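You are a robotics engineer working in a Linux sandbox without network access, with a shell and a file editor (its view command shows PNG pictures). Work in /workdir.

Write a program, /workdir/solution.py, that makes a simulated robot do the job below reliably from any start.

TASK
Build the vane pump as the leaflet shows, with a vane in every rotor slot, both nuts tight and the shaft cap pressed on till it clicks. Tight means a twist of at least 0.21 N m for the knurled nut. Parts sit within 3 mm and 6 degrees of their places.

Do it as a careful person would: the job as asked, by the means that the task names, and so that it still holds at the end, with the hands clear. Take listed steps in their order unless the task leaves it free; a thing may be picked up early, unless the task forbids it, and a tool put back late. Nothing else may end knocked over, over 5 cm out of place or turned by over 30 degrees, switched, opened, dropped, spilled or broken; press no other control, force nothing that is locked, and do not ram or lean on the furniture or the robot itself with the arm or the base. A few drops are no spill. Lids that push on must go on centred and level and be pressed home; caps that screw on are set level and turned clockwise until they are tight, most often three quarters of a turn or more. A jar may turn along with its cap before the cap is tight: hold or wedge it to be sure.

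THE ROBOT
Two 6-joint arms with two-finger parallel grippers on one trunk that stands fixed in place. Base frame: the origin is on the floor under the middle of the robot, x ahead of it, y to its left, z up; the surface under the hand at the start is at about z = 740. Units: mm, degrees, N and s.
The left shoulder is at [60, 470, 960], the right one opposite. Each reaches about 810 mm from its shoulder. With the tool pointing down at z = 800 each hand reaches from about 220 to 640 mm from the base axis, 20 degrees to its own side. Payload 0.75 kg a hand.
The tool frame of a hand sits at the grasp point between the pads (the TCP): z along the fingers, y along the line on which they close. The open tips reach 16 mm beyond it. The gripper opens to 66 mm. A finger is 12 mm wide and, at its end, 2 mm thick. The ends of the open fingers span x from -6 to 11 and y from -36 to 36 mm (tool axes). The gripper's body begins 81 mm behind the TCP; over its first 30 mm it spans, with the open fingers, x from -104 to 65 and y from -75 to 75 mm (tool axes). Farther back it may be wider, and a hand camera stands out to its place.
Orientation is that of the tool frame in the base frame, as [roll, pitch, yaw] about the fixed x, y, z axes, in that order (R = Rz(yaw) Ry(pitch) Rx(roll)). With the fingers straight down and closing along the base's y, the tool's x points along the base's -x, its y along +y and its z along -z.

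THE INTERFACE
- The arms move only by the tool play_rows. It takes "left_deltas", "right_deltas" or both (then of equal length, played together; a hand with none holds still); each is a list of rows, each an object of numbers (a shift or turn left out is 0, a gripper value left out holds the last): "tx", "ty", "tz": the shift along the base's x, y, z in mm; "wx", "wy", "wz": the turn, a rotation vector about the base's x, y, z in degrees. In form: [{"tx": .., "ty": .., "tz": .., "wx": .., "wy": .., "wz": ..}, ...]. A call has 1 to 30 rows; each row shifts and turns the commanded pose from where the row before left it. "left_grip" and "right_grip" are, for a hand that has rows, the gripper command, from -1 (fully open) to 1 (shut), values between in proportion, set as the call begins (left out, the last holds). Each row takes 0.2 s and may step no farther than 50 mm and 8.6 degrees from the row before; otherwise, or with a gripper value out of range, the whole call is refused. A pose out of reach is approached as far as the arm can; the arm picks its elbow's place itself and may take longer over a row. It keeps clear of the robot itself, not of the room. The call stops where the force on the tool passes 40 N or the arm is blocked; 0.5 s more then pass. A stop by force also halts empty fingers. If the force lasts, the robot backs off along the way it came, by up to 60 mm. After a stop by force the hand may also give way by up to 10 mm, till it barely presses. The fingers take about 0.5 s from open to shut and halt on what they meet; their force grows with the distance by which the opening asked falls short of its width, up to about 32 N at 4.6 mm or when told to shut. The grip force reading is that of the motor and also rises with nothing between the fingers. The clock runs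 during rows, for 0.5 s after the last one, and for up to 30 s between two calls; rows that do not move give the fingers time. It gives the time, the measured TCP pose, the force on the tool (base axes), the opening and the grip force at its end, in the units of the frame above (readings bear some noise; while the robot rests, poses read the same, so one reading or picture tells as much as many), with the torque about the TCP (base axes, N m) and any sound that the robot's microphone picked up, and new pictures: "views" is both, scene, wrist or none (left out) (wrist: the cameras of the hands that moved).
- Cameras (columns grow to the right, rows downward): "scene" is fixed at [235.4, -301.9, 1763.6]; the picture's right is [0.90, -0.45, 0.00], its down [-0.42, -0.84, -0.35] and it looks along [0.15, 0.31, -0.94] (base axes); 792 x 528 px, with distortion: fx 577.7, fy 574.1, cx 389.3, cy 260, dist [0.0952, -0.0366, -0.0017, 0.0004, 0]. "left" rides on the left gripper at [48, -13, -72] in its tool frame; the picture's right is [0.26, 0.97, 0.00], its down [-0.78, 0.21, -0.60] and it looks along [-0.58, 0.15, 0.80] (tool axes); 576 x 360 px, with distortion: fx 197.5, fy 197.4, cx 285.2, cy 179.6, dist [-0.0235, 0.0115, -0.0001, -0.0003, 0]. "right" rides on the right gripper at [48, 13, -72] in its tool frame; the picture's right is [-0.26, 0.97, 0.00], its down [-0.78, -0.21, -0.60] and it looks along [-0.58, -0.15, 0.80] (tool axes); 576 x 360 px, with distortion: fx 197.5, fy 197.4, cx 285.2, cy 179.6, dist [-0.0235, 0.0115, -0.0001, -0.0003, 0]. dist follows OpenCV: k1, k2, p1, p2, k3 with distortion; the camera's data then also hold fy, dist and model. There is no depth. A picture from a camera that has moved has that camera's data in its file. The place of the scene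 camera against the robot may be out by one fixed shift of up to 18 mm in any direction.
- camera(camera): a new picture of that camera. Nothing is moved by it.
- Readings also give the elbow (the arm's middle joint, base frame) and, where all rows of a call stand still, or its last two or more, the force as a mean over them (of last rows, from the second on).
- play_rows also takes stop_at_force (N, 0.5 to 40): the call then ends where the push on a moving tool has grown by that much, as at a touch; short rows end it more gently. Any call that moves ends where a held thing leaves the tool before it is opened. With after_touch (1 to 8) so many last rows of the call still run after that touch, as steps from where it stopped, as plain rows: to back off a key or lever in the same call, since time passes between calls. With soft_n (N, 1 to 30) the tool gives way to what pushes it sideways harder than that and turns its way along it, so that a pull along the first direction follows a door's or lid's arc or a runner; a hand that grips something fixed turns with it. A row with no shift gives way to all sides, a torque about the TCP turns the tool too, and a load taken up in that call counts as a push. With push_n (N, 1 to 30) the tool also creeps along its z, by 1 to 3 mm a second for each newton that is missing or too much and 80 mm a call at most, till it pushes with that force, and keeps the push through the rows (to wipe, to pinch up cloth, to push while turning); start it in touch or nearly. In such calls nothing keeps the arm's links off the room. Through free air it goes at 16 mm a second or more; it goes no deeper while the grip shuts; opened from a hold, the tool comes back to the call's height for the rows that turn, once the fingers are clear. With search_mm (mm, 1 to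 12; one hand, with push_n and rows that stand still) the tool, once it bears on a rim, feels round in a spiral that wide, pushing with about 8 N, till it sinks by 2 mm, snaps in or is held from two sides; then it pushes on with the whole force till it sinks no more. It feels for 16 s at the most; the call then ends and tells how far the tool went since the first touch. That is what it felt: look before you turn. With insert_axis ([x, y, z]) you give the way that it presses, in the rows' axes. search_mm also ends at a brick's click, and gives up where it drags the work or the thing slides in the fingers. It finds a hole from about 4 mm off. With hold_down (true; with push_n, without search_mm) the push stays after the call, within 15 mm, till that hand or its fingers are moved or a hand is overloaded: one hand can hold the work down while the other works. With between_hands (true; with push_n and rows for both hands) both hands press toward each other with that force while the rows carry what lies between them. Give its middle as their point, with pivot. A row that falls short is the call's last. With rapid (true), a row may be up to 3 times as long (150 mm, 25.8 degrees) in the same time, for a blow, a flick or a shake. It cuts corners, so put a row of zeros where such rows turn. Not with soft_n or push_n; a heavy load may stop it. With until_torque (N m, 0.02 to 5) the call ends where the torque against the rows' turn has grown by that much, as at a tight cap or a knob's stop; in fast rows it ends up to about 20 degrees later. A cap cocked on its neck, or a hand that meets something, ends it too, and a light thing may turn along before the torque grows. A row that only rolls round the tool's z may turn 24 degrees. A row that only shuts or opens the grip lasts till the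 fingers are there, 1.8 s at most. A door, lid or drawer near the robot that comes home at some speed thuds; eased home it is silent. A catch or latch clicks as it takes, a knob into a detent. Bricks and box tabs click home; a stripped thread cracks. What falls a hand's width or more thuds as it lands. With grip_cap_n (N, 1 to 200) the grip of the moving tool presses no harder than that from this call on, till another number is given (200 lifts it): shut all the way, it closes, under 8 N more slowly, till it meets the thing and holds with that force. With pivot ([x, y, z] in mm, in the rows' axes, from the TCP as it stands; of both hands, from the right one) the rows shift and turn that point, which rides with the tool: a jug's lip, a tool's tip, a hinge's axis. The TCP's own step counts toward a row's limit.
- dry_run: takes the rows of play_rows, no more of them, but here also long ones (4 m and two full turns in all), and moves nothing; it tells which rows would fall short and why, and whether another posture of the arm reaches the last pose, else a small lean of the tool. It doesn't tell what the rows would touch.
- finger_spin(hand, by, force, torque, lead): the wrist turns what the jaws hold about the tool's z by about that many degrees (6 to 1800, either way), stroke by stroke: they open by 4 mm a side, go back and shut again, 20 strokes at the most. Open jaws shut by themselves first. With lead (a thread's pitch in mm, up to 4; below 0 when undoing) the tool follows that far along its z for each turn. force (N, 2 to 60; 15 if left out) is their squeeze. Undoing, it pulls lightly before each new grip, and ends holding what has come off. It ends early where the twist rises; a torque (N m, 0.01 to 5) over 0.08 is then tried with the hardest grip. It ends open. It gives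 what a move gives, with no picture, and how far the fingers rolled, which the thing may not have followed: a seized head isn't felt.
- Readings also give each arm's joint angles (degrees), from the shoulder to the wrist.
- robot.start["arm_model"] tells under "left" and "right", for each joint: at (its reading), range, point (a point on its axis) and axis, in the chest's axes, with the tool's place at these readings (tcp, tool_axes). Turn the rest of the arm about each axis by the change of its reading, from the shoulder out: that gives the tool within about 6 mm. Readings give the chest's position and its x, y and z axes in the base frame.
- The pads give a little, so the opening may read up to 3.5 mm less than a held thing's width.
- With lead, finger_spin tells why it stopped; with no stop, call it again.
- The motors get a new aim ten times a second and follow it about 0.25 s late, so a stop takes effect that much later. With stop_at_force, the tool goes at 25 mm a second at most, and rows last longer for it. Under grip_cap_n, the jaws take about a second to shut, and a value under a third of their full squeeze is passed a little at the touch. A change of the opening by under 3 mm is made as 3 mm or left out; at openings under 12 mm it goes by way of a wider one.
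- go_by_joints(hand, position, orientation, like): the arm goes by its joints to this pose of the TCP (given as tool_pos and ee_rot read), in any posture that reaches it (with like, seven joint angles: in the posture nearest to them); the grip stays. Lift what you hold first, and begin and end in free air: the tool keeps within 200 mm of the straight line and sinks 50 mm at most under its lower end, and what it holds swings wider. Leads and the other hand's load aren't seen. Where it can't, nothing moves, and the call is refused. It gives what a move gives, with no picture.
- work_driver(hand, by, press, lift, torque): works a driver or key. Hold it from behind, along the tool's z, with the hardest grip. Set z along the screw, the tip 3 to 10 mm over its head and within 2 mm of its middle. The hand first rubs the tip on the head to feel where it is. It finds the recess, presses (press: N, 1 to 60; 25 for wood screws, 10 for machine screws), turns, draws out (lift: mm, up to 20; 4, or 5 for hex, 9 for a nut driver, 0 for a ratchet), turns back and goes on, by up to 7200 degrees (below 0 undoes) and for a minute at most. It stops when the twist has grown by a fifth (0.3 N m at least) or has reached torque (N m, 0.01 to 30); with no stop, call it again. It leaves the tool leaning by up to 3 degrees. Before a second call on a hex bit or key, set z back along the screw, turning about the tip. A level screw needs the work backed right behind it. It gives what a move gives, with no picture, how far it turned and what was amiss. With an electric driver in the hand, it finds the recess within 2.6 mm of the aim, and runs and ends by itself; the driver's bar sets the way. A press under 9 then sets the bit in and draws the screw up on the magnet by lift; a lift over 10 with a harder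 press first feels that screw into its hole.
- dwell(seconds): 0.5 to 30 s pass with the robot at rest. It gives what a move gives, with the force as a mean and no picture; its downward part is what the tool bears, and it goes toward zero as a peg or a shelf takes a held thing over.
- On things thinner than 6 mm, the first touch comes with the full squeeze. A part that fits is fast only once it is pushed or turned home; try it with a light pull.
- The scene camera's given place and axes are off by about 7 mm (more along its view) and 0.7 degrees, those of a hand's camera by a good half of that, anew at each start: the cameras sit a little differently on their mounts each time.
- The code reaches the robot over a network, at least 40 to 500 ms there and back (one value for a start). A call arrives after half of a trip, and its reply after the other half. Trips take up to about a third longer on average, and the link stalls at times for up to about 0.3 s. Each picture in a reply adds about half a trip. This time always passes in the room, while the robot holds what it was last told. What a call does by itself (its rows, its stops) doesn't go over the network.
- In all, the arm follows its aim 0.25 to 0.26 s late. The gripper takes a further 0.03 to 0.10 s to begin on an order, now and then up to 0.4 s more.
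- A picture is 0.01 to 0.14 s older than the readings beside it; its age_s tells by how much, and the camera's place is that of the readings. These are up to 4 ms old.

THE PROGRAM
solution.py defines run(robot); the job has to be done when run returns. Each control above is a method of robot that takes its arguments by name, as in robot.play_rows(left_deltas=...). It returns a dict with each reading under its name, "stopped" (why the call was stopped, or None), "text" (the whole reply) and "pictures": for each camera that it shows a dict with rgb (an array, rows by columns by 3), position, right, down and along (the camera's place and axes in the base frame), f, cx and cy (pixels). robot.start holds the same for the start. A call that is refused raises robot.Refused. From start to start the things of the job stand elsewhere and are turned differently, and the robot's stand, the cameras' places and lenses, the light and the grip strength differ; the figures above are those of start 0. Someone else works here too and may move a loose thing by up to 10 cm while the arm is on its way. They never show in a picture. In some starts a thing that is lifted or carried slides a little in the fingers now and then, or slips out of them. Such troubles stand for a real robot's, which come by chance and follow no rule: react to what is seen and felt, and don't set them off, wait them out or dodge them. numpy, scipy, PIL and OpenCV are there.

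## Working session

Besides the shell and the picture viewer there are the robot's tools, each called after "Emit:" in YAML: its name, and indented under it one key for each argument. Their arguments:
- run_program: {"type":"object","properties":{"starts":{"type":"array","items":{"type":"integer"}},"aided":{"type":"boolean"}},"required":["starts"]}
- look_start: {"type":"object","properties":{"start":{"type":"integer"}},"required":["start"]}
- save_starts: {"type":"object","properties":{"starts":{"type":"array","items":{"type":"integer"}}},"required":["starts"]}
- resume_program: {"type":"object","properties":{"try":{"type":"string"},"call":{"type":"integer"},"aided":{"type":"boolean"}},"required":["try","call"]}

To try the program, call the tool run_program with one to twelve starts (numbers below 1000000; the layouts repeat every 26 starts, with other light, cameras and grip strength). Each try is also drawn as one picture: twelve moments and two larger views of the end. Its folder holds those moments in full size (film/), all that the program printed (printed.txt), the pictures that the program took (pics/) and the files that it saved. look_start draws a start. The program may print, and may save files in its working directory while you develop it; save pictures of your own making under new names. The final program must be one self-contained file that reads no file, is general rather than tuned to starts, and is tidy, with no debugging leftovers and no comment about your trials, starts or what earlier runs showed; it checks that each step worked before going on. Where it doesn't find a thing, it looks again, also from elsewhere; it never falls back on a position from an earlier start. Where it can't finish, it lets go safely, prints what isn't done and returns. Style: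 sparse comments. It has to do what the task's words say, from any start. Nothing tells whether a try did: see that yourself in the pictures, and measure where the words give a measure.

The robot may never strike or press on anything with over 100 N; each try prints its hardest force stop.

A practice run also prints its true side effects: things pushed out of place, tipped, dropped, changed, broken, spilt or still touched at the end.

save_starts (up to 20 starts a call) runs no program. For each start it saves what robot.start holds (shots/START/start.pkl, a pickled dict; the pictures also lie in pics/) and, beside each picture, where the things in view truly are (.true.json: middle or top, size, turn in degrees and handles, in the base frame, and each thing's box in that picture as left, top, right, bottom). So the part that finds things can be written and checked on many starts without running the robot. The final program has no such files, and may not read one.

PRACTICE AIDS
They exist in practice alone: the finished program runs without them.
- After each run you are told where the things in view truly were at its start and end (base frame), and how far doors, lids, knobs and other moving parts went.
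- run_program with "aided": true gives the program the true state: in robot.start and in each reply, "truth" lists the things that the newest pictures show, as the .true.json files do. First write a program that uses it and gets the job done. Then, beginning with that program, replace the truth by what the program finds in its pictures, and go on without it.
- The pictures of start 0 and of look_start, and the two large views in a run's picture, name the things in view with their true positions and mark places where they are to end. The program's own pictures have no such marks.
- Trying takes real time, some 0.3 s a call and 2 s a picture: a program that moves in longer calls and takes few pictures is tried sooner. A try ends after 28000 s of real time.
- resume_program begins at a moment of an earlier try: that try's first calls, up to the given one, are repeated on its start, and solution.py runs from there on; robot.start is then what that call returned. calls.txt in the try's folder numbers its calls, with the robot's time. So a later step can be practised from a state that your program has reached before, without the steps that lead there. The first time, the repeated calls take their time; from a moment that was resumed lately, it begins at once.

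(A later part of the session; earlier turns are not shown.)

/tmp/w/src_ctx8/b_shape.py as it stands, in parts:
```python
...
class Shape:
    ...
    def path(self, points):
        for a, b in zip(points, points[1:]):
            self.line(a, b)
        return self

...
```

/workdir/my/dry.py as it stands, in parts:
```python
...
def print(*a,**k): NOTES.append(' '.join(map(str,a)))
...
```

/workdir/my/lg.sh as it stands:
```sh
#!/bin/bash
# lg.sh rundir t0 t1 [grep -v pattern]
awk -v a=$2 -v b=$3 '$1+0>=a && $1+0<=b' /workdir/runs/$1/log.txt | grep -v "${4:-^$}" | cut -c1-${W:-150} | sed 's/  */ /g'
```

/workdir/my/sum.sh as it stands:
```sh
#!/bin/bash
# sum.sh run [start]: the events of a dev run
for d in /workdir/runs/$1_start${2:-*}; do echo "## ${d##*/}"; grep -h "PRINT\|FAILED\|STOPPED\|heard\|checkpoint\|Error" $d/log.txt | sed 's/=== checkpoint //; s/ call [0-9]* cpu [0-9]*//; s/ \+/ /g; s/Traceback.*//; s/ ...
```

Emit:
run_program:
  starts: [221]
  aided: true

```text
start 221: the program ran to its end; ended at 670 s after 336 calls; force stops 0; side effects: none; picture: runs/045_start221/film.png
truly, at the start (base frame, mm): bronze wear plate middle [450.0, 275.0, 762.0], turned -76.0 degrees; cam ring middle [566.0, 87.0, 758.0], turned 50.0 degrees; steel port plate middle [551.0, 300.0, 762.0], turned -76.0 degrees; pump cover middle [407.0, 453.0, 761.0], turned 21.0 degrees; dowel pin middle [647.0, -139.0, 778.0], turned -95.0 degrees; dowel pin middle [643.0, -179.0, 778.0], turned -95.0 degrees; pump shaft middle [638.0, -229.0, 791.0], turned -95.0 degrees; slotted rotor middle [626.0, -298.0, 777.0], turned -95.0 degrees; pump vane middle [565.0, -132.0, 770.0], turned -5.0 degrees; pump vane middle [562.0, -168.0, 770.0],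 turned -5.0 degrees; pump vane middle [558.0, -203.0, 770.0], turned -5.0 degrees; pump vane middle [555.0, -239.0, 770.0], turned -5.0 degrees; pump vane middle [552.0, -275.0, 770.0], turned -5.0 degrees; pump vane middle [548.0, -311.0, 770.0], turned -5.0 degrees; knurled nut middle [491.0, -51.0, 752.0], turned 120.0 degrees; knurled nut middle [377.0, -294.0, 751.0], turned 90.0 degrees
truly, at the end (base frame, mm): bronze wear plate middle [480.0, 50.0, 806.0], turned -90.0 degrees; cam ring middle [379.0, 230.0, 769.0], turned -105.0 degrees; steel port plate middle [551.0, 301.0, 762.0], turned -76.0 degrees; pump cover middle [407.0, 453.0, 761.0], turned 21.0 degrees; dowel pin middle [493.0, 85.0, 818.0], turned -76.0 degrees; dowel pin middle [467.0, 15.0, 818.0], turned -56.0 degrees; pump shaft middle [480.0, 50.0, 827.0], turned -89.0 degrees; slotted rotor middle [480.0, 50.0, 821.0], turned 31.0 degrees; pump vane middle [565.0, -132.0, 770.0], turned -5.0 degrees; pump vane middle [562.0, -168.0, 770.0], turned -5.0 degrees; pump vane middle [558.0, -203.0, 770.0], turned -5.0 degrees; pump vane middle [555.0, -239.0, 770.0], turned -5.0 degrees; pump vane middle [552.0, -275.0, 770.0], turned -5.0 degrees; pump vane middle [548.0, -311.0, 770.0], turned -5.0 degrees; knurled nut middle [491.0, -51.0, 752.0], turned 120.0 degrees; knurled nut middle [377.0, -294.0, 751.0], turned 90.0 degrees
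```

```bash
cd /workdir; ls -d runs/04[5-9]*; my/sum.sh 045 | sed 's/[0-9]* s[0-9][0-9];//g'
```

```text
runs/045_start221
## 045_start221
 63 survey;568 STOP(left hand): the held thing left the tool;569 ! left hand was stopped on its way;662 FAILED fitting the cam ring ;669 end;
```

```bash
cd /workdir && my/lg.sh 045_start221 520 670 | cut -c1-150 | head -60; grep -A12 FAILED runs/045_start221/log.txt | tail -5
```

```text
 520.6 mv l 6 [550 134 854] miss [0.1 -2.6 3.3] 0.5 Fz 1
 522.6 look 102 l[-0.4 0.3 -0.9] ring:0.69/187
 522.6 identify ring 0.68 steel 0.36 cover 0.24
 522.6 direct inf detour 4.2
 525.6 mv l 3 [573 130 824] miss [1.6 -0.3 3] 0.2 Fz 2
 526.6 look 103 l[0 0 -0.1] ring:0.70/247
 526.6 identify ring 0.71 steel 0.38 cover 0.24
 529.5 mv l 5 [588 111 787] miss [-0.6 1.3 1.2] 0.2 Fz 3
 530.5 look 104 l[-0.2 0 0] ring:0.59/279
 532.2 mv l 2 [588 111 785] miss [2 -0.4 2.9] 0.5 Fz 3
 533.4 mv l 1 [588 111 787] miss [-0.5 0.3 -0.3] 0.3 Fz 2
 535.0 mv l 3 c [587 109 773] miss [0.6 -0.4 1.5] 0.3 Fz 3
 535.9 look 105 l[0.5 0.3 -0.5] ring:0.57/252
 537.3 mv l 1 c [587 109 773] miss [0.8 0.4 -0.1] 0.3 Fz 1
 539.1 grip l 0 -> 23.9 [-0.4 -0.3 0]
 540.2 look 106 l[0 0 0] ring:0.58/223 held [15.5 -35.5 28.9] t9.5 inB [-37 83.6 -55.5 -40.9]
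 542.6 mv l 6 [602 101 813] miss [-2.3 0.6 -5.4] 1.2 Fz -4
 543.6 look 107 l[0 0 0] ring:0.51/227 held [15.5 -35.4 29.3] t9.0 inB [-29.6 95.1 -21.2 -42]
 548.4 mv r 18 [300 -400 1000] miss [3.5 1.8 2.7] 0.8 Fz 0
 556.8 mv l 24 [484 247 808] miss [3 2.2 1.5] 0.4 Fz -6
 568.9 STOPPED play_rows stopped in row 16 (left hand): the held thing left the tool; the commanded pose is now the measured one
 568.9 TEXT stopped in row 16 (left hand): the held thing left the tool; the commanded pose is now the measured one
 569.9 mv l 43 [322 36 807] miss [64 153.6 75.2] 74.4 Fz 0
 569.9 PRINT fitting the cam ring: the left hand was stopped on its way
 572.5 grip r 58.2 -> 58.2 [0.1 0.1 0.1]
 574.1 mv l 3 [368 189 881] miss [0.9 0.3 -0.9] 0.1 Fz -1
 575.2 look 108 l[1.3 0.4 0.5] 
 579.2 mv l 13 [284 282 938] miss [0 -0.1 1] 0.4 Fz 1
 580.2 look 109 l[0 0 0] 
 586.2 mv l 23 [230 640 1020] miss [-1 0 -2.2] 0.4 Fz -3
 589.7 mv r 12 [250 -170 1060] miss [3.4 -1.5 -4.1] 0.7 Fz -3
 590.7 TEXT taken
 596.6 mv l 20 [372 252 909] miss [0.7 -0.2 -1.3] 0.2 Fz 3
 597.6 look 110 l[-0.1 0.3 1] ring:0.00/0
 603.2 mv l 20 [230 640 1020] miss [1.2 -0.2 0.6] 0.6 Fz -3
 610.1 mv r 29 [230 -640 1020] miss [-0.1 0.7 2.8] 1.1 Fz 1
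 610.1 TEXT taken
 612.3 mv l 1 [230 640 1020] miss [0.7 0.7 -2.3] 0.5 Fz 2
 613.5 mv r 1 [230 -640 1020] miss [1.4 -0.7 -3.7] 0.6 Fz -4
 613.5 TEXT taken
 619.1 mv l 19 [318 306 898] miss [1.6 0.1 -0.5] 0.3 Fz 4
 620.0 look 111 l[1.5 0.2 0.7] 
 626.5 mv r 24 [385 -79 898] miss [-0.4 0 0.3] 0.2 Fz 1
 627.5 look 112 r[0 0 0] 
 630.9 mv l 9 [509 295 898] miss [0.8 1.7 2.1] 0.2 Fz 0
 631.9 look 113 l[-0.5 -0.8 0.3] 
 634.4 mv l 5 [362 458 881] miss [0.1 -2.1 4.6] 0.5 Fz -2
 636.3 look 114 l[0.5 -0.5 0.2] 
 639.3 mv r 8 [550 -86 898] miss [1.2 -0.6 -0.7] 0.2 Fz -2
 640.2 look 115 r[-0.9 1.8 -1.5] 
 644.2 mv l 12 [559 464 881] miss [-1.8 -0.4 0] 0.1 Fz -1
 645.2 look 116 l[-0.9 -0.9 -0.7] 
 649.0 mv r 11 [363 -225 921] miss [1.7 0 1.2] 0.7 Fz -1
 650.0 look 117 r[0 0 0] 
 652.5 mv r 6 [538 -265 915] miss [-1 -4.4 -2.3] 0.3 Fz -1
 654.4 look 118 r[1.8 0.1 2.1] 
 657.8 mv r 10 [359 -459 921] miss [1.7 -1.3 1.9] 0.4 Fz -2
 658.8 look 119 r[0 0 0] 
 661.3 mv r 6 [520 -474 915] miss [-0.4 -0.3 -0.6] 0.6 Fz 0
 662.3 look 120 r[0 0 0] 
  File "solution.py", line 1820, in locate
    raise Lost(f'the {thing.kind.name} is nowhere to be seen')
<run_path>.Lost: the cam ring is nowhere to be seen

 662.3 === checkpoint s05 call 334 cpu 57
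```

```bash
cd /workdir && rm -f my/a.png; python - <<'E'
import cv2,numpy as np
ims=[cv2.resize(cv2.imread('runs/045_start221/ov/%s.jpg'%n),None,fx=.6,fy=.6,interpolation=cv2.INTER_AREA) for n in ('107l','108l','109l','110l')]
cv2.imwrite('my/a.png',np.vstack([np.hstack(ims[:2]),np.hstack(ims[2:])]))
E
cat src/h_plan.py
```

```text
# ---------------------------------------------------------------- clearance, ways and grips

FAR = 30.0
TILTS = np.arange(-40, 66, 5)


class Body:
    """Solids and skin points of several shapes in one frame."""

    def __init__(self, placed=(), grow=0.0):
        self.solids = [s.at(M, grow) for shape, M in placed for s in shape.solids]
        self.skin = np.vstack([np.zeros((0, 3))] + [xf(M, shape.skin) for shape, M in placed])
        self.grow = np.full(len(self.skin), grow)

    def __add__(self, other):
        both = Body()
        both.solids, both.skin = self.solids + other.solids, np.vstack([self.skin, other.skin])
        both.grow = np.r_[self.grow, other.grow]
        return both

    def clearance(self, poses, room):
        """How near this body comes to the table or to room, at each pose; FAR at the most."""
        R, p = poses[:, :3, :3], poses[:, :3, 3]
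        skin = self.skin @ R.transpose(0, 2, 1) + p[:, None]
        gap = np.minimum(skin[..., 2].min(1) - TABLE, FAR)
        low, high = skin.min((0, 1)) - FAR - 15, skin.max((0, 1)) + FAR + 15
        keep = ((room.skin > low) & (room.skin < high)).all(1)
        points, grow = room.skin[keep], room.grow[keep]
        for s in self.solids:
            i, j = np.nonzero(cdist(R @ s.centre + p, points) < s.radius + FAR)
            np.minimum.at(gap, i, s.distance(np.einsum('nk,nkj->nj', points[j] - p[i], R[i])) - grow[j])
        flat_skin = skin.reshape(-1, 3)
        for s in room.solids:
            if norm(np.clip(s.centre, low, high) - s.centre) < s.radius:
                i = np.flatnonzero(cdist(flat_skin, s.centre[None])[:, 0] < s.radius + FAR)
                np.minimum.at(gap, i // len(self.skin), s.distance(flat_skin[i]))
        return gap


STAND = Body([(stand(), np.eye(4))])


def hand_body(opening, load=None, at=np.eye(4), grow=0.0):
    return Body([(hand_shape(round(opening)), at)] + ([(load.kind.shape, at @ load.M)] if load else []), grow)


def arm_body(arm, pose=None):
    """A hand with its load and forearm, and a margin, as something for the other hand to keep clear of."""
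    pose = arm.pose() if pose is None else pose
    _, _, points = chain(arm.name, np.nan_to_num(inverse(arm.name, pose)))
    forearm = Shape().hull([p + c for p in points[2:4] for c in grid(*[(-36, 36)] * 3)])
    return hand_body(arm.hand.opening, arm.load, pose, 12) + Body([(forearm, np.eye(4))], 12)


def crowding(gap, least, ample):
    return np.where(gap < least, np.inf, np.maximum(1 - (gap - least) / (ample - least), 0) ** 2)


def pinches(azimuths, height):
    """Tool poses, by azimuth and tilt, that pinch the z axis with the fingertips down to height."""
    poses = np.array([[tool((0, 0, 0), a, t) for t in TILTS] for a in azimuths])
    lowest = (poses[..., 2, :3] @ np.array([(8.1, 0, 16.3), (-1.8, 0, 16.3)]).T).min(-1)
    poses[..., :3, 3] = -poses[..., :3, :3] @ PINCH
    poses[..., 2, 3] = height - lowest
    return poses


@functools.lru_cache(None)
def grip_poses(kind, hold):
    """A hold as tool poses in the thing's frame, by like side, azimuth on that side and tilt."""
    centre = UP * (hold.height + 5)
    poses = frame(centre + (hold.x, 0, 0), rx(hold.roll)) @ frame(-centre) @ pinches(hold.azimuths, hold.height)
    return np.array([flat(yaw=side) @ inv(hold.rest) @ poses for side in range(0, 360, kind.period or 10)])


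def above_ground(kind, hold, rest):
    """Which grips of a hold keep the hand off the table while the thing lies on it in a rest."""
    grips = flat(z=TABLE + 1.5) @ rest @ grip_poses(kind, hold)
    return (hand_body(hold.width).clearance(grips.reshape(-1, 4, 4), Body()) > 0.5).reshape(grips.shape[:-2])


def skews(kind, hold):
    """Small turns by which the open fingers may stand askew to a plate, which they then square up: price, turn."""
    angles = grid((0, 5, -5), (0, 8, -8), [0]) if kind in PLATES and not hold.spare else [(0, 0, 0)]
    return [(abs(roll) / 10 + abs(yaw) / 20, frame(kind.middle, rz(yaw) @ rx(roll)) @ frame(-kind.middle))
            for roll, yaw, _ in angles]


def pose_costs(hand, poses, rise, weight=0.0, room=None, first=None, then=None):
    """How awkward it is to come down by rise to each tool pose, with the fingers at one opening and then at another."""
    shape, poses = poses.shape[:-2], poses.reshape(-1, 4, 4)
    above, near = (poses + frame(shift) - np.eye(4) for shift in (rise, 1.5 * UP))
    q, q_above = inverse(hand, poses), inverse(hand, above)
    cost = np.maximum(strain(q), strain(q_above)) + 0.4 * (poses[:, 2, 2] + 1)
    cost += 0.1 * (np.nan_to_num(q[:, 5]) / 90) ** 2 + np.where(np.abs(q - q_above).max(1) < 60, 0, np.inf)
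    cost += np.interp(burden(hand, poses, weight), (900, 1050, 1150), (0, 0.9, 3.5))
    if room is not None:
        for opening, at, least, ample, price in ((first, near, -0.5, 4, 3), (then, near, -2.5, 3, 1), (first, above, 1, 10, 0.7)):
            i = np.flatnonzero(cost < np.inf)
            if len(i):
                cost[i] += price * crowding(hand_body(opening).clearance(at[i], room), least, ample)
    return cost.reshape(shape)


def joint_path(corners, pace=1.0):
    path = []
    for a, b in zip(corners, corners[1:]):
        n = int(np.max(np.abs(b - a) / JOINT_PACE / pace)) + 1
        path += [a + (b - a) * (k + 1) / n for k in range(n)]
    return path


def safest(arm, ways, room):
    """The first of the ways, given by corners, that is clear and within the shoulder's strength; else nearly so, or None."""
    body, best = hand_body(max(arm.hand.opening, arm.asked), arm.load), (-5.0, None)
    for corners in ways:
        path = np.array([corners[0]] + joint_path(corners, 0.4))
        poses = np.array([forward(arm.name, q) for q in path])
        went, gap = np.r_[0, np.cumsum(norm(np.diff(poses[:, :3, 3], axis=0), axis=1))], body.clearance(poses, room)
        need = np.minimum(np.minimum(gap[0] + 0.2 * went, gap[-1] + 0.2 * (went[-1] - went)) - 1, 20)
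        hoist = -np.diff(path[:, 1]).clip(None, 0) @ (burden(arm.name, poses[1:], arm.weight) > STALL)
        spare = min(((gap - need) / (1 + need.clip(0) / 15)).min(), 1 - 3 * hoist)
        if spare > 0:
            return corners
        best = max(best, (spare, corners), key=lambda c: c[0])
    return best[1]


def find_way(arm, goal, room):
    """Corners, in joint angles, of a clear way to goal; None if there is none."""
    a, b = arm.hand.joints(), inverse(arm.name, goal)
    if np.isnan(b).any():
        return None

    def lifted(q, height, back=0):
        pose = forward(arm.name, q)
        inward = (shoulder(arm.name) - pose[:3, 3]) * (1, 1, 0)
        for more in (0, 15, 40):
            up = inverse(arm.name, shifted(pose, UP * height + inward / norm(inward) * (back + more)))
            if strain(up) < np.inf and np.abs(up - q).max() < 70:
                return up
        return q - (0, height / 10, 0, 0, 0, 0)

    home = inverse(arm.name, home_pose(arm.name))
    ways, lifts = [[a, b]], [(25, 0), (55, 0), (40, 50), (90, 0), (90, 60), (140, 20), (60, 120), (160, 100)]
    for lift in lifts:
        up_a, up_b = lifted(a, *lift), lifted(b, *lift)
        ways += [[a, up_a, b], [a, up_b, b], [a, up_a, up_b, b]]
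    for height in (30, 70, 130):
        ways += [[a, lifted(a, height), home, lifted(b, height), b]]
    if max(arm.burden(a), arm.burden(b)) > HEAVY:
        ways += [[a, lifted(a, *lift), lifted(b, height, 130), b] for lift in lifts + [(0, 60), (110, 160)] for height in (20, 60)]
    return safest(arm, sorted(ways, key=lambda w: len(arm.paced(joint_path(w)))), room)


def tuck(arm, room):
    """Corners of a way that eases the shoulder without it: the elbow lifts the load, and the wrist swings it inward."""
    q, ways = arm.hand.joints(), []
    for height, aside, yaw in grid((0, 35, 65, 90), (0, 8, -8, 16, -16, 24, -24), (50, -50, 90, -90, 130, -130, 165, -165)):
        up, aside = by_elbow(arm.name, raised(arm.pose(), height), q[1]), np.r_[aside, np.zeros(5)]
        pose = forward(arm.name, up + aside)
        wrist = frame(xf(pose, (0, 0, -WRIST)))
        poses = np.array([wrist @ flat(yaw=yaw * k / 4) @ inv(wrist) @ pose for k in range(5)])
        swing = np.vstack([inverse(arm.name, poses), by_elbow(arm.name, raised(poses[-1], -height), q[1])])
        for first, rest in itertools.product([up, q + aside / 2, q + aside][:1 + 2 * aside.any()], (swing[:-1], swing)):
            way = np.vstack([q, first, rest])
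            if ((strain(way[1:]) < np.inf).all() and np.abs(np.diff(way, axis=0)).max() < 70
                    and arm.burden(way[-1]) < arm.burden(q) - 20):
                ways.append(list(way))
    return safest(arm, sorted(ways, key=lambda w: max(arm.burden(w[-1]), HEAVY - 30) + len(joint_path(w))), room)


def home_pose(hand):
    return tool((300, 400 * SIDES[hand], 1000), -15 * SIDES[hand], -5)


def parks(hand):
    side = SIDES[hand]
    return [tool((230, 640 * side, 1020), 42 * side, -10), home_pose(hand), tool((250, 170 * side, 1060), -55 * side, -5)]


def shadow(hand, pose, eye, points):
    """Which points an arm at a tool pose hides from eye."""
    joints = np.vstack([chain(hand, inverse(hand, pose))[2][1:4], pose[:3, 3]])
    links = np.vstack(np.linspace(joints[:-1], joints[1:], 8)) - eye
    along = links @ ((points - eye) / norm(points - eye, axis=1)[:, None]).T
    return ((along > 0) & ((links ** 2).sum(1)[:, None] - along ** 2 < 80 ** 2)).any(0)


def viewpoints(hand, target, distances, elevations, aims=(6, 14, 22)):
    """Tool poses from which the hand's camera has target clear of its fingers."""
    poses = []
    for azimuth, elevation, aim, distance in itertools.product(range(0, 360, 15), elevations, aims, distances):
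        pose = tool((0, 0, 0), azimuth, 90 - elevation - aim)
        eye = target - rz(azimuth) @ ry(elevation) @ (distance, 0, 0)
        poses.append(shifted(pose, eye - xf(pose, CAMERA[hand][:3, 3])))
    return np.array(poses)
```

View /workdir/my/a.png

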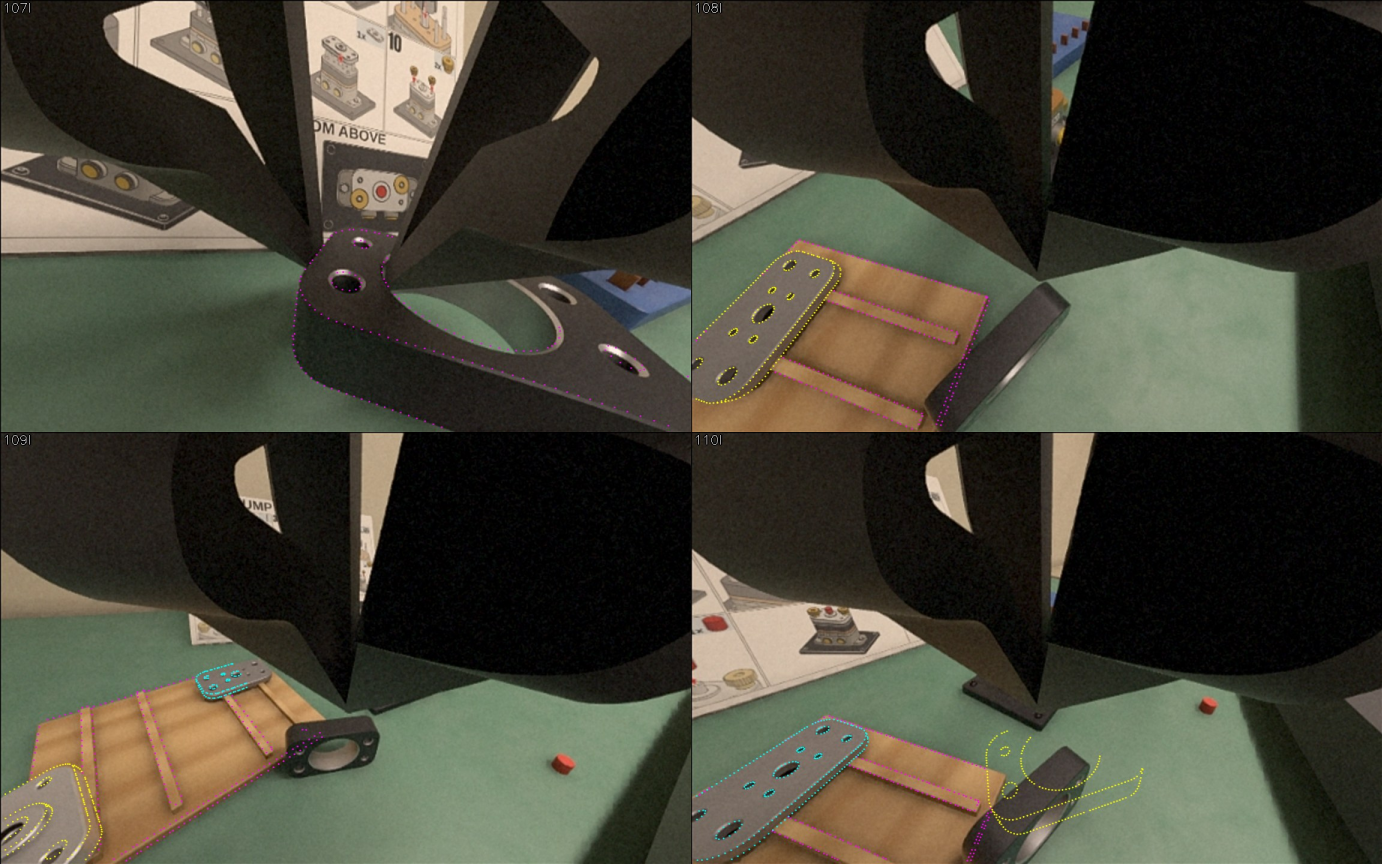

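```bash
cd /workdir && sed -n '277,400p' src/f_world.py; grep -n "def lying_doubt" -A12 src/*.py; for s in 208 210 213 215 219; do echo "# $s"; grep -h "DROP\|PRINT\|FAILED" runs/040_start$s/log.txt | cut -c1-110 | sed 's/  */ /g; s/PRINT [^:]*: the/!/' | tr '\n' ';' | cut -c1-900; echo; done; cat my/x10.py
```

```text
        inside = (x > area[0]) & (x < area[1]) & (y > area[2]) & (y < area[3])
        v, u = np.nonzero((best >= cv2.dilate(best, np.ones((9, 9)))) & inside & (best > 0.16))
        return [(best[v[i], u[i]], flat(x[v[i], u[i]], y[v[i], u[i]], 0, best_yaw[v[i], u[i]]) @ rest)
                for i in np.argsort(-best[v, u])[:count]]

    def find(self, view, camera, kind, rests, area, lean, likely, count=6):
        """Looks for a thing within area: a list of (score, pose, the level pose that it was sought from), the best first.

        rests are the ways it may lie, lean is the spread of its height and tilt, likely tells where it can be."""
        back, eye = inv(camera.pose()), camera.pose()[:3, 3]
        screens, found = self.solids_but(camera, BOARD), []
        for rest in rests:
            places = [(value, pose) for value, pose in self.candidates(view, camera, kind, rest, area, count) if likely(pose)]
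            if kind in PLATES:
                places += [(value, pose @ flat(yaw=yaw)) for value, pose in places[:2] for yaw in (45, 90, 135)]
            for value, pose in places:
                ray = (pose[:3, 3] - eye) / (pose[2, 3] - eye[2])
                J = adjoint(frame(-pose[:3, 3])) @ camera.slope()
                unsure = np.diag(J @ self.P @ J.T)
                cov = np.diag([3.5, 3.5, 0, lean[1], lean[1], 6 if kind.period or abs(rest[2, 2]) < 0.7 else 0]) ** 2
                cov[:3, :3] += np.outer(ray, ray) * (lean[0] ** 2 + unsure[2])
                cov[3:5, 3:5] += np.diag(unsure[3:5])
                back_turn = adjoint(frame(R=pose[:3, :3].T))
                cov, M = back_turn @ cov @ back_turn.T, back @ pose
                sight = Sight.of(view, kind.shape, M, screens, 160)
                if len(sight.P) < 6:
                    continue
                prior, M = M, sight.search(M, cov)[0]
                sight = Sight.of(view, kind.shape, M, screens)
                if len(sight.P) < 6:
                    continue
                M = sight.settle(M, prior, cov, (1.5, 1.2, 1.0))
                share = min(sight.size / max(Sight.of(view, kind.shape, M, (), 100).size, 1) * 1.4, 1)
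                score = sight.score(M) * np.sqrt(colour_score(view, kind, M, screens) * share * min(value + 0.45, 1))
                found.append((score, camera.pose() @ M, pose))
        return sorted(found, key=lambda f: -f[0])

    def enter(self, view, camera, thing, found, lean):
        """Enters a thing where find saw it."""
        _, pose, level = found
        spin = heading((pose[:3, :3] @ level[:3, :3].T)[:, 0])
        level = frame((*pose[:2, 3], level[2, 3]), rz(spin) @ level[:3, :3])
        thing.put(None, level, np.zeros(6))
        thing.unsettle(30, *lean, 15)
        self.accept(view, camera, [thing], inv(camera.pose()) @ pose)


def colour_score(view, kind, M, screens):
    C = xf(M, kind.spots)
    C = C[view.shows(C) & ~hidden(screens, np.zeros(3), C)]
    return view.sample(view.likeness(kind.colour), C).mean() if len(C) >= 0.25 * len(kind.spots) else 0.0


def fit_shots(kind, pose, shots):
    """Fits a thing, from about pose, to shots (view, the room's pose in its camera, screens): evidence, score, pose."""
    about = adjoint(frame(kind.middle))
    cov, slack = (about @ np.diag([mm] * 3 + [deg] * 3) ** 2 @ about.T for mm, deg in ((9, 14), (1.3, 1)))
    marks = []
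    for view, back, screens in shots * 2:
        sight = Sight.of(view, kind.shape, back @ pose, screens)
        if len(sight.P) < 6:
            return 0.0, 0.0, pose
        M, score = sight.search(back @ pose, cov)
        pose, cov = inv(back) @ M, np.linalg.inv(np.linalg.inv(cov) + 0.5 * sight.terms(M, 1.0)[0]) + slack
        marks.append((score * min(colour_score(view, kind, M, screens) + 0.4, 1), sight.size))
    scores, sizes = np.array(marks[len(shots):]).T
    return (scores - 0.4) @ sizes, scores.min(), pose


def outline_match(field, P, D, step, n):
    """How well the top edges of the samples P, D lie on a field of edge directions, for each shift."""
    top = P[:, 2] > P[:, 2].max() - 1
    kernel = np.zeros((2 * n + 1, 2 * n + 1, 2), np.float32)
    (u, v), (dx, dy) = (P[top, :2] / step + n + 0.5).astype(int).T, D[top, :2].T
    np.add.at(kernel, (v, u), np.c_[dy * dy - dx * dx, -2 * dx * dy] / top.sum())
    return 2 * sum(cv2.filter2D(field[..., k], -1, kernel[..., k]) for k in (0, 1))


def lying_doubt(pose, across, height, tilt, yaw):
    """Covariance in a pose's own axes from spreads in the room's axes."""
    A = adjoint(frame(R=pose[:3, :3].T))
    return A @ np.diag([across, across, height, tilt, tilt, yaw]) ** 2 @ A.T


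src/f_world.py:355:def lying_doubt(pose, across, height, tilt, yaw):
src/f_world.py-356-    """Covariance in a pose's own axes from spreads in the room's axes."""
src/f_world.py-357-    A = adjoint(frame(R=pose[:3, :3].T))
src/f_world.py-358-    return A @ np.diag([across, across, height, tilt, tilt, yaw]) ** 2 @ A.T
src/f_world.py-359-
src/f_world.py-360-
# 208
 89.6 PRINT TOSS bronze plate [488 53 858]; 92.9 PRINT fitting the bronze plate: tossed; 100.9 PRINT FOUND True [563 71 751] t9 TRUE [566 73 751] yaw 122 tilt 10; 150.8 ! bronze plate has slipped from the fingers; 166.9 PRINT FOUND True [578 74 742] t0 TRUE [582 76 744] yaw 116 tilt 0; 288.3 PRINT TOSS shaft [494 -112 907]; 291.5 PRINT fitting the shaft: tossed; 362.5 PRINT FOUND True [477 -166 747] t89 TRUE [486 -165 747] yaw 149 tilt 91; 593.4 ! shaft does not go in; 619.8 PRINT FOUND True [473 -4 840] t0 TRUE [479 1 837] yaw -47 tilt 2; 734.4 ! right hand cannot reach where it has to go; 754.2 PRINT FOUND True [475 -5 836] t0 TRUE [482 1 837] yaw -52 tilt 3; 889.7 ! right hand cannot reach where it has to go; 906.2 PRINT FOUND True [475 -5 836] t0 TRUE [482 2 837] yaw -52 tilt 4; 985.1 PRINT TOSS rotor [601 -332 877]; 988.3 PRINT fitting the rotor: tossed; 999.5 PRINT FOUND True [603 

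# 210
 81.6 PRINT TOSS bronze plate [423 264 961]; 85.2 PRINT fitting the bronze plate: tossed; 90.2 PRINT FOUND True [425 253 754] t12 TRUE [423 255 755] yaw -84 tilt 13; 220.9 PRINT TOSS shaft [493 -34 886]; 224.1 PRINT fitting the shaft: tossed; 293.5 PRINT FOUND True [553 -4 747] t90 TRUE [553 -8 747] yaw -83 tilt 91; 297.0 PRINT fitting the shaft: no hand can take the shaft to its place; 325.1 PRINT FOUND True [548 -3 746] t90 TRUE [553 -8 747] yaw -83 tilt 91; 329.1 PRINT fitting the shaft: no hand can take the shaft to its place; 356.9 PRINT FOUND True [527 3 771] t45 TRUE [553 -8 747] yaw -83 tilt 91; 365.6 ! shaft is not where it was; 430.9 PRINT FOUND True [501 1 778] t28 TRUE [553 -8 747] yaw -83 tilt 91; 444.3 ! shaft is not where it was; 496.8 PRINT FOUND True [565 -4 747] t82 TRUE [553 -8 747] yaw -83 tilt 91; 501.4 PRINT fitting the shaft: no hand can take the shaft to its place

# 213
 90.9 ! bronze plate has slipped from the fingers; 96.8 PRINT FOUND True [418 315 761] t1 TRUE [420 325 762] yaw -95 tilt 0; 127.8 PRINT TOSS bronze plate [384 324 993]; 131.6 PRINT fitting the bronze plate: tossed; 137.8 PRINT FOUND True [376 324 759] t19 TRUE [376 333 760] yaw -58 tilt 21; 256.6 PRINT TOSS shaft [502 -41 859]; 260.3 PRINT fitting the shaft: tossed; 288.2 PRINT FOUND True [541 -9 746] t90 TRUE [548 -7 747] yaw -46 tilt 91; 490.8 PRINT TOSS rotor [476 -148 874]; 494.6 PRINT fitting the rotor: tossed; 511.8 PRINT FOUND True [451 -155 776] t0 TRUE [457 -157 777] yaw 2 tilt 0; 673.9 PRINT TOSS cam ring [339 444 878]; 677.7 PRINT fitting the cam ring: tossed; 688.0 PRINT FOUND True [341 448 760] t2 TRUE [344 453 756] yaw -176 tilt 6; 826.7 PRINT TOSS steel plate [522 277 894]; 830.5 PRINT fitting the steel plate: tossed; 837.3 PRINT FOUND True [518 252 752] t13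 TRUE [523 261

# 215
 97.1 PRINT TOSS bronze plate [487 -44 945]; 100.4 PRINT fitting the bronze plate: tossed; 129.7 PRINT FOUND True [669 85 745] t0 TRUE [668 87 744] yaw -2 tilt 180; 131.9 PRINT fitting the bronze plate: no hand can take the bronze plate to its place; 139.1 PRINT FOUND True [668 83 742] t2 TRUE [668 87 744] yaw -2 tilt 180; 141.1 PRINT fitting the bronze plate: no hand can take the bronze plate to its place; 146.6 PRINT FOUND True [668 84 742] t2 TRUE [668 87 744] yaw -2 tilt 180; 148.7 PRINT fitting the bronze plate: no hand can take the bronze plate to its place; 153.9 PRINT FOUND True [668 84 742] t2 TRUE [668 87 744] yaw -2 tilt 180; 156.8 PRINT fitting the bronze plate: no hand can take the bronze plate to its place; 162.3 PRINT FOUND True [668 84 742] t2 TRUE [668 87 744] yaw -2 tilt 180; 164.3 PRINT fitting the bronze plate: no hand can take the bronze plate to its place; 164.3 FAI

# 219
 78.4 PRINT TOSS bronze plate [484 220 900]; 81.6 PRINT fitting the bronze plate: tossed; 85.6 PRINT FOUND True [485 223 750] t8 TRUE [492 228 750] yaw -90 tilt 8; 186.3 PRINT TOSS shaft [523 -58 934]; 189.3 PRINT fitting the shaft: tossed; 199.2 PRINT FOUND True [522 -60 813] t0 TRUE [529 -66 813] yaw -76 tilt 0; 290.3 PRINT TOSS rotor [525 -18 871]; 293.4 PRINT fitting the rotor: tossed; 305.6 PRINT FOUND True [601 32 751] t0 TRUE [608 30 751] yaw -24 tilt 180; 315.8 PRINT fitting the rotor: no hand can take the rotor to its place; 325.8 PRINT FOUND True [601 32 751] t0 TRUE [608 30 751] yaw -24 tilt 180; 334.4 PRINT fitting the rotor: no hand can take the rotor to its place; 343.0 PRINT FOUND True [601 32 751] t0 TRUE [608 30 751] yaw -24 tilt 180; 365.5 PRINT fitting the rotor: no hand can take the rotor to its place; 375.2 PRINT FOUND True [601 33 751] t0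 TRUE [608 30 751] yaw -24 t

exec(open('/workdir/my/x4.py').read())
rng=np.random.default_rng(START);TOSSED=set();_go=Cell.go
TOSS=(BRONZE,SHAFT,ROTOR,RING,STEEL,COVER,NUT)
def go(c,arm,goal):
    t=arm.load
    if t and t.kind in TOSS and t not in TOSSED and c.ready and norm((goal-arm.pose())[:3,3])>100 and arm.burden(arm.hand.joints())<HEAVY:
        corners=find_way(arm,goal,c.room()+arm_body(c.other(arm)))
        if corners is not None:
            TOSSED.add(t);path=joint_path(corners);arm.follow(path[:max(1,int(rng.uniform(.15,.85)*len(path)))])
            log('PRINT TOSS',t.kind.name,S(t.middle(),0));arm.grip(arm.hold.width+14,3);arm.grip(0,4);raise Trouble('tossed')
    return _go(c,arm,goal)
Cell.go=go
_recover=Fitter.recover
def recover(c,t):
    _recover(c,t);log('PRINT FOUND',t.known,S(t.middle(),0),'t%d'%tilt_of(t.pose()),true_of(t.kind.name,t.middle()))
Fitter.recover=recover
def run(robot):
    c=Builder(Spy(robot));c.ready=False
    try:
        c.prepare();mark(c,'survey');c.ready=True
        for i,(name,step,thing) in enumerate(c.steps()):
            if i in (2,3,4,5,13,14,15):
                try: c.do(name,c.start_nut if i==15 else step,thing)
                except Exception:
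                    log('FAILED',name,traceback.format_exc())
                    if any(a.load for a in c.arms.values()) or i==3: mark(c,'s%02d'%i);break
                    if thing.kind in PLATES:
                        for u in (c.ring,c.steel,c.cover,c.rotor,*c.nuts):
                            s=c.seats[u]
                            if s.M[2,3]>c.seats[thing].M[2,3] and u.kind is not NUT: s.M=raised(s.M,-thing.kind.spots[0,2]);s.entries=tuple(np.add(s.entries,thing.kind.spots[0,2]))
                mark(c,'s%02d'%i)
        c.withdraw()
    except Exception: log(traceback.format_exc())
    mark(c,'end')
```

```bash
cd /workdir; for r in 034 036 037 038 039 040 041 044 045; do python - $r <<'E'
import glob,os,sys,time
o=[]
for d in sorted(glob.glob('runs/%s_*'%sys.argv[1])):
    t=[os.path.getmtime(f) for f in glob.glob(d+'/st/*')+glob.glob(d+'/pics/*.png')]
    o.append((min(t),max(t),len(open(d+'/calls.txt').readlines())))
t0=min(x[0] for x in o)
print(sys.argv[1],time.strftime('%H:%M',time.gmtime(t0)),*['%d-%d(%d)'%((a-t0)/60,(b-t0)/60,n) for a,b,n in o])
E
done; df -h /workdir | tail -1; du -sh runs
```

```text
034 00:00 0-29971753(624) 0-29971756(944) 0-29971772(949) 0-29971766(936)
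036 00:00 0-29971830(918) 0-29971837(1038) 0-29971842(1251) 0-29971803(471) 0-29971813(779) 0-29971836(920)
037 00:00 0-29971903(1019) 0-29971901(961) 0-29971905(1067) 0-29971905(1120) 0-29971906(1006) 0-29971900(1006)
038 00:00 0-29971954(938) 0-29971959(990) 0-29971942(836) 0-29971958(1058) 0-29971956(968) 0-29971957(990)
039 00:00 0-29972007(1083) 0-29972000(894) 0-29972000(897) 0-29971975(290) 0-29972004(1000) 0-29972004(1050) 0-29972009(1049) 0-29972004(983)
040 00:00 0-29972066(1287) 0-29972030(225) 0-29972044(614) 0-29972052(1015) 0-29972067(1267)
041 00:00 0-0(13) 0-0(430)
044 00:00 0-29972145(783) 0-29972161(1126)
045 00:00 0-29972183(336)
/dev/vda        252G   27G   55G  33% /
25G	runs
```

```bash
cd /workdir && rm -rf runs/00* runs/01* runs/02* runs/030* runs/031* runs/032* runs/033* ; rm -f my/a.png; python - <<'E'
import cv2,numpy as np
ims=[]
for n in (369,376,378,380,382,385,388,391,393,396,399,402,405,409,415,421):
    im=cv2.imread('runs/041_start221/pics/%03d_right.png'%n)[10:150,220:390]
    im=cv2.resize((255*(im/255.)**.7).astype(np.uint8),None,fx=2,fy=2,interpolation=cv2.INTER_CUBIC)[::-1,::-1].copy();cv2.putText(im,str(n),(5,16),0,.6,(255,0,0),2);ims.append(im)
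cv2.imwrite('my/a.png',np.vstack([np.hstack(ims[i:i+4]) for i in range(0,16,4)]))
E
python - <<'E'
import json,glob,numpy as np
for f in sorted(glob.glob('/workdir/runs/041_start221/pics/*_left.json')):
    n=int(f.split('/')[-1][:3])
    if 366<n<425:
        p=json.load(open(f));print(n,p['position'],'%.1f'%np.degrees(np.arcsin(p['along'][2])),end=' | ')
E
```

```text
367 [463.6, 129.6, 958.0] -26.8 | 369 [464.5, 130.5, 940.7] -26.9 | 372 [465.6, 129.2, 934.7] -26.7 | 374 [465.0, 128.8, 930.7] -26.5 | 376 [464.8, 129.8, 925.8] -27.0 | 378 [465.2, 129.7, 923.6] -26.8 | 380 [464.7, 129.9, 917.1] -26.5 | 382 [465.3, 126.2, 916.2] -27.9 | 385 [468.3, 129.7, 917.2] -25.7 | 388 [468.7, 129.3, 922.1] -27.7 | 391 [468.3, 127.9, 923.4] -28.6 | 393 [467.1, 128.3, 917.3] -27.9 | 396 [471.9, 129.2, 920.7] -28.2 | 399 [471.7, 127.6, 923.3] -29.8 | 402 [473.4, 127.9, 927.6] -31.3 | 405 [473.3, 127.0, 931.2] -33.1 | 407 [471.9, 126.5, 930.0] -33.8 | 409 [472.4, 123.9, 933.3] -35.6 | 412 [471.5, 121.6, 937.1] -37.5 | 415 [470.0, 120.1, 940.8] -39.0 | 418 [467.2, 116.4, 944.3] -41.4 | 421 [464.3, 114.1, 942.9] -41.4 | 
```

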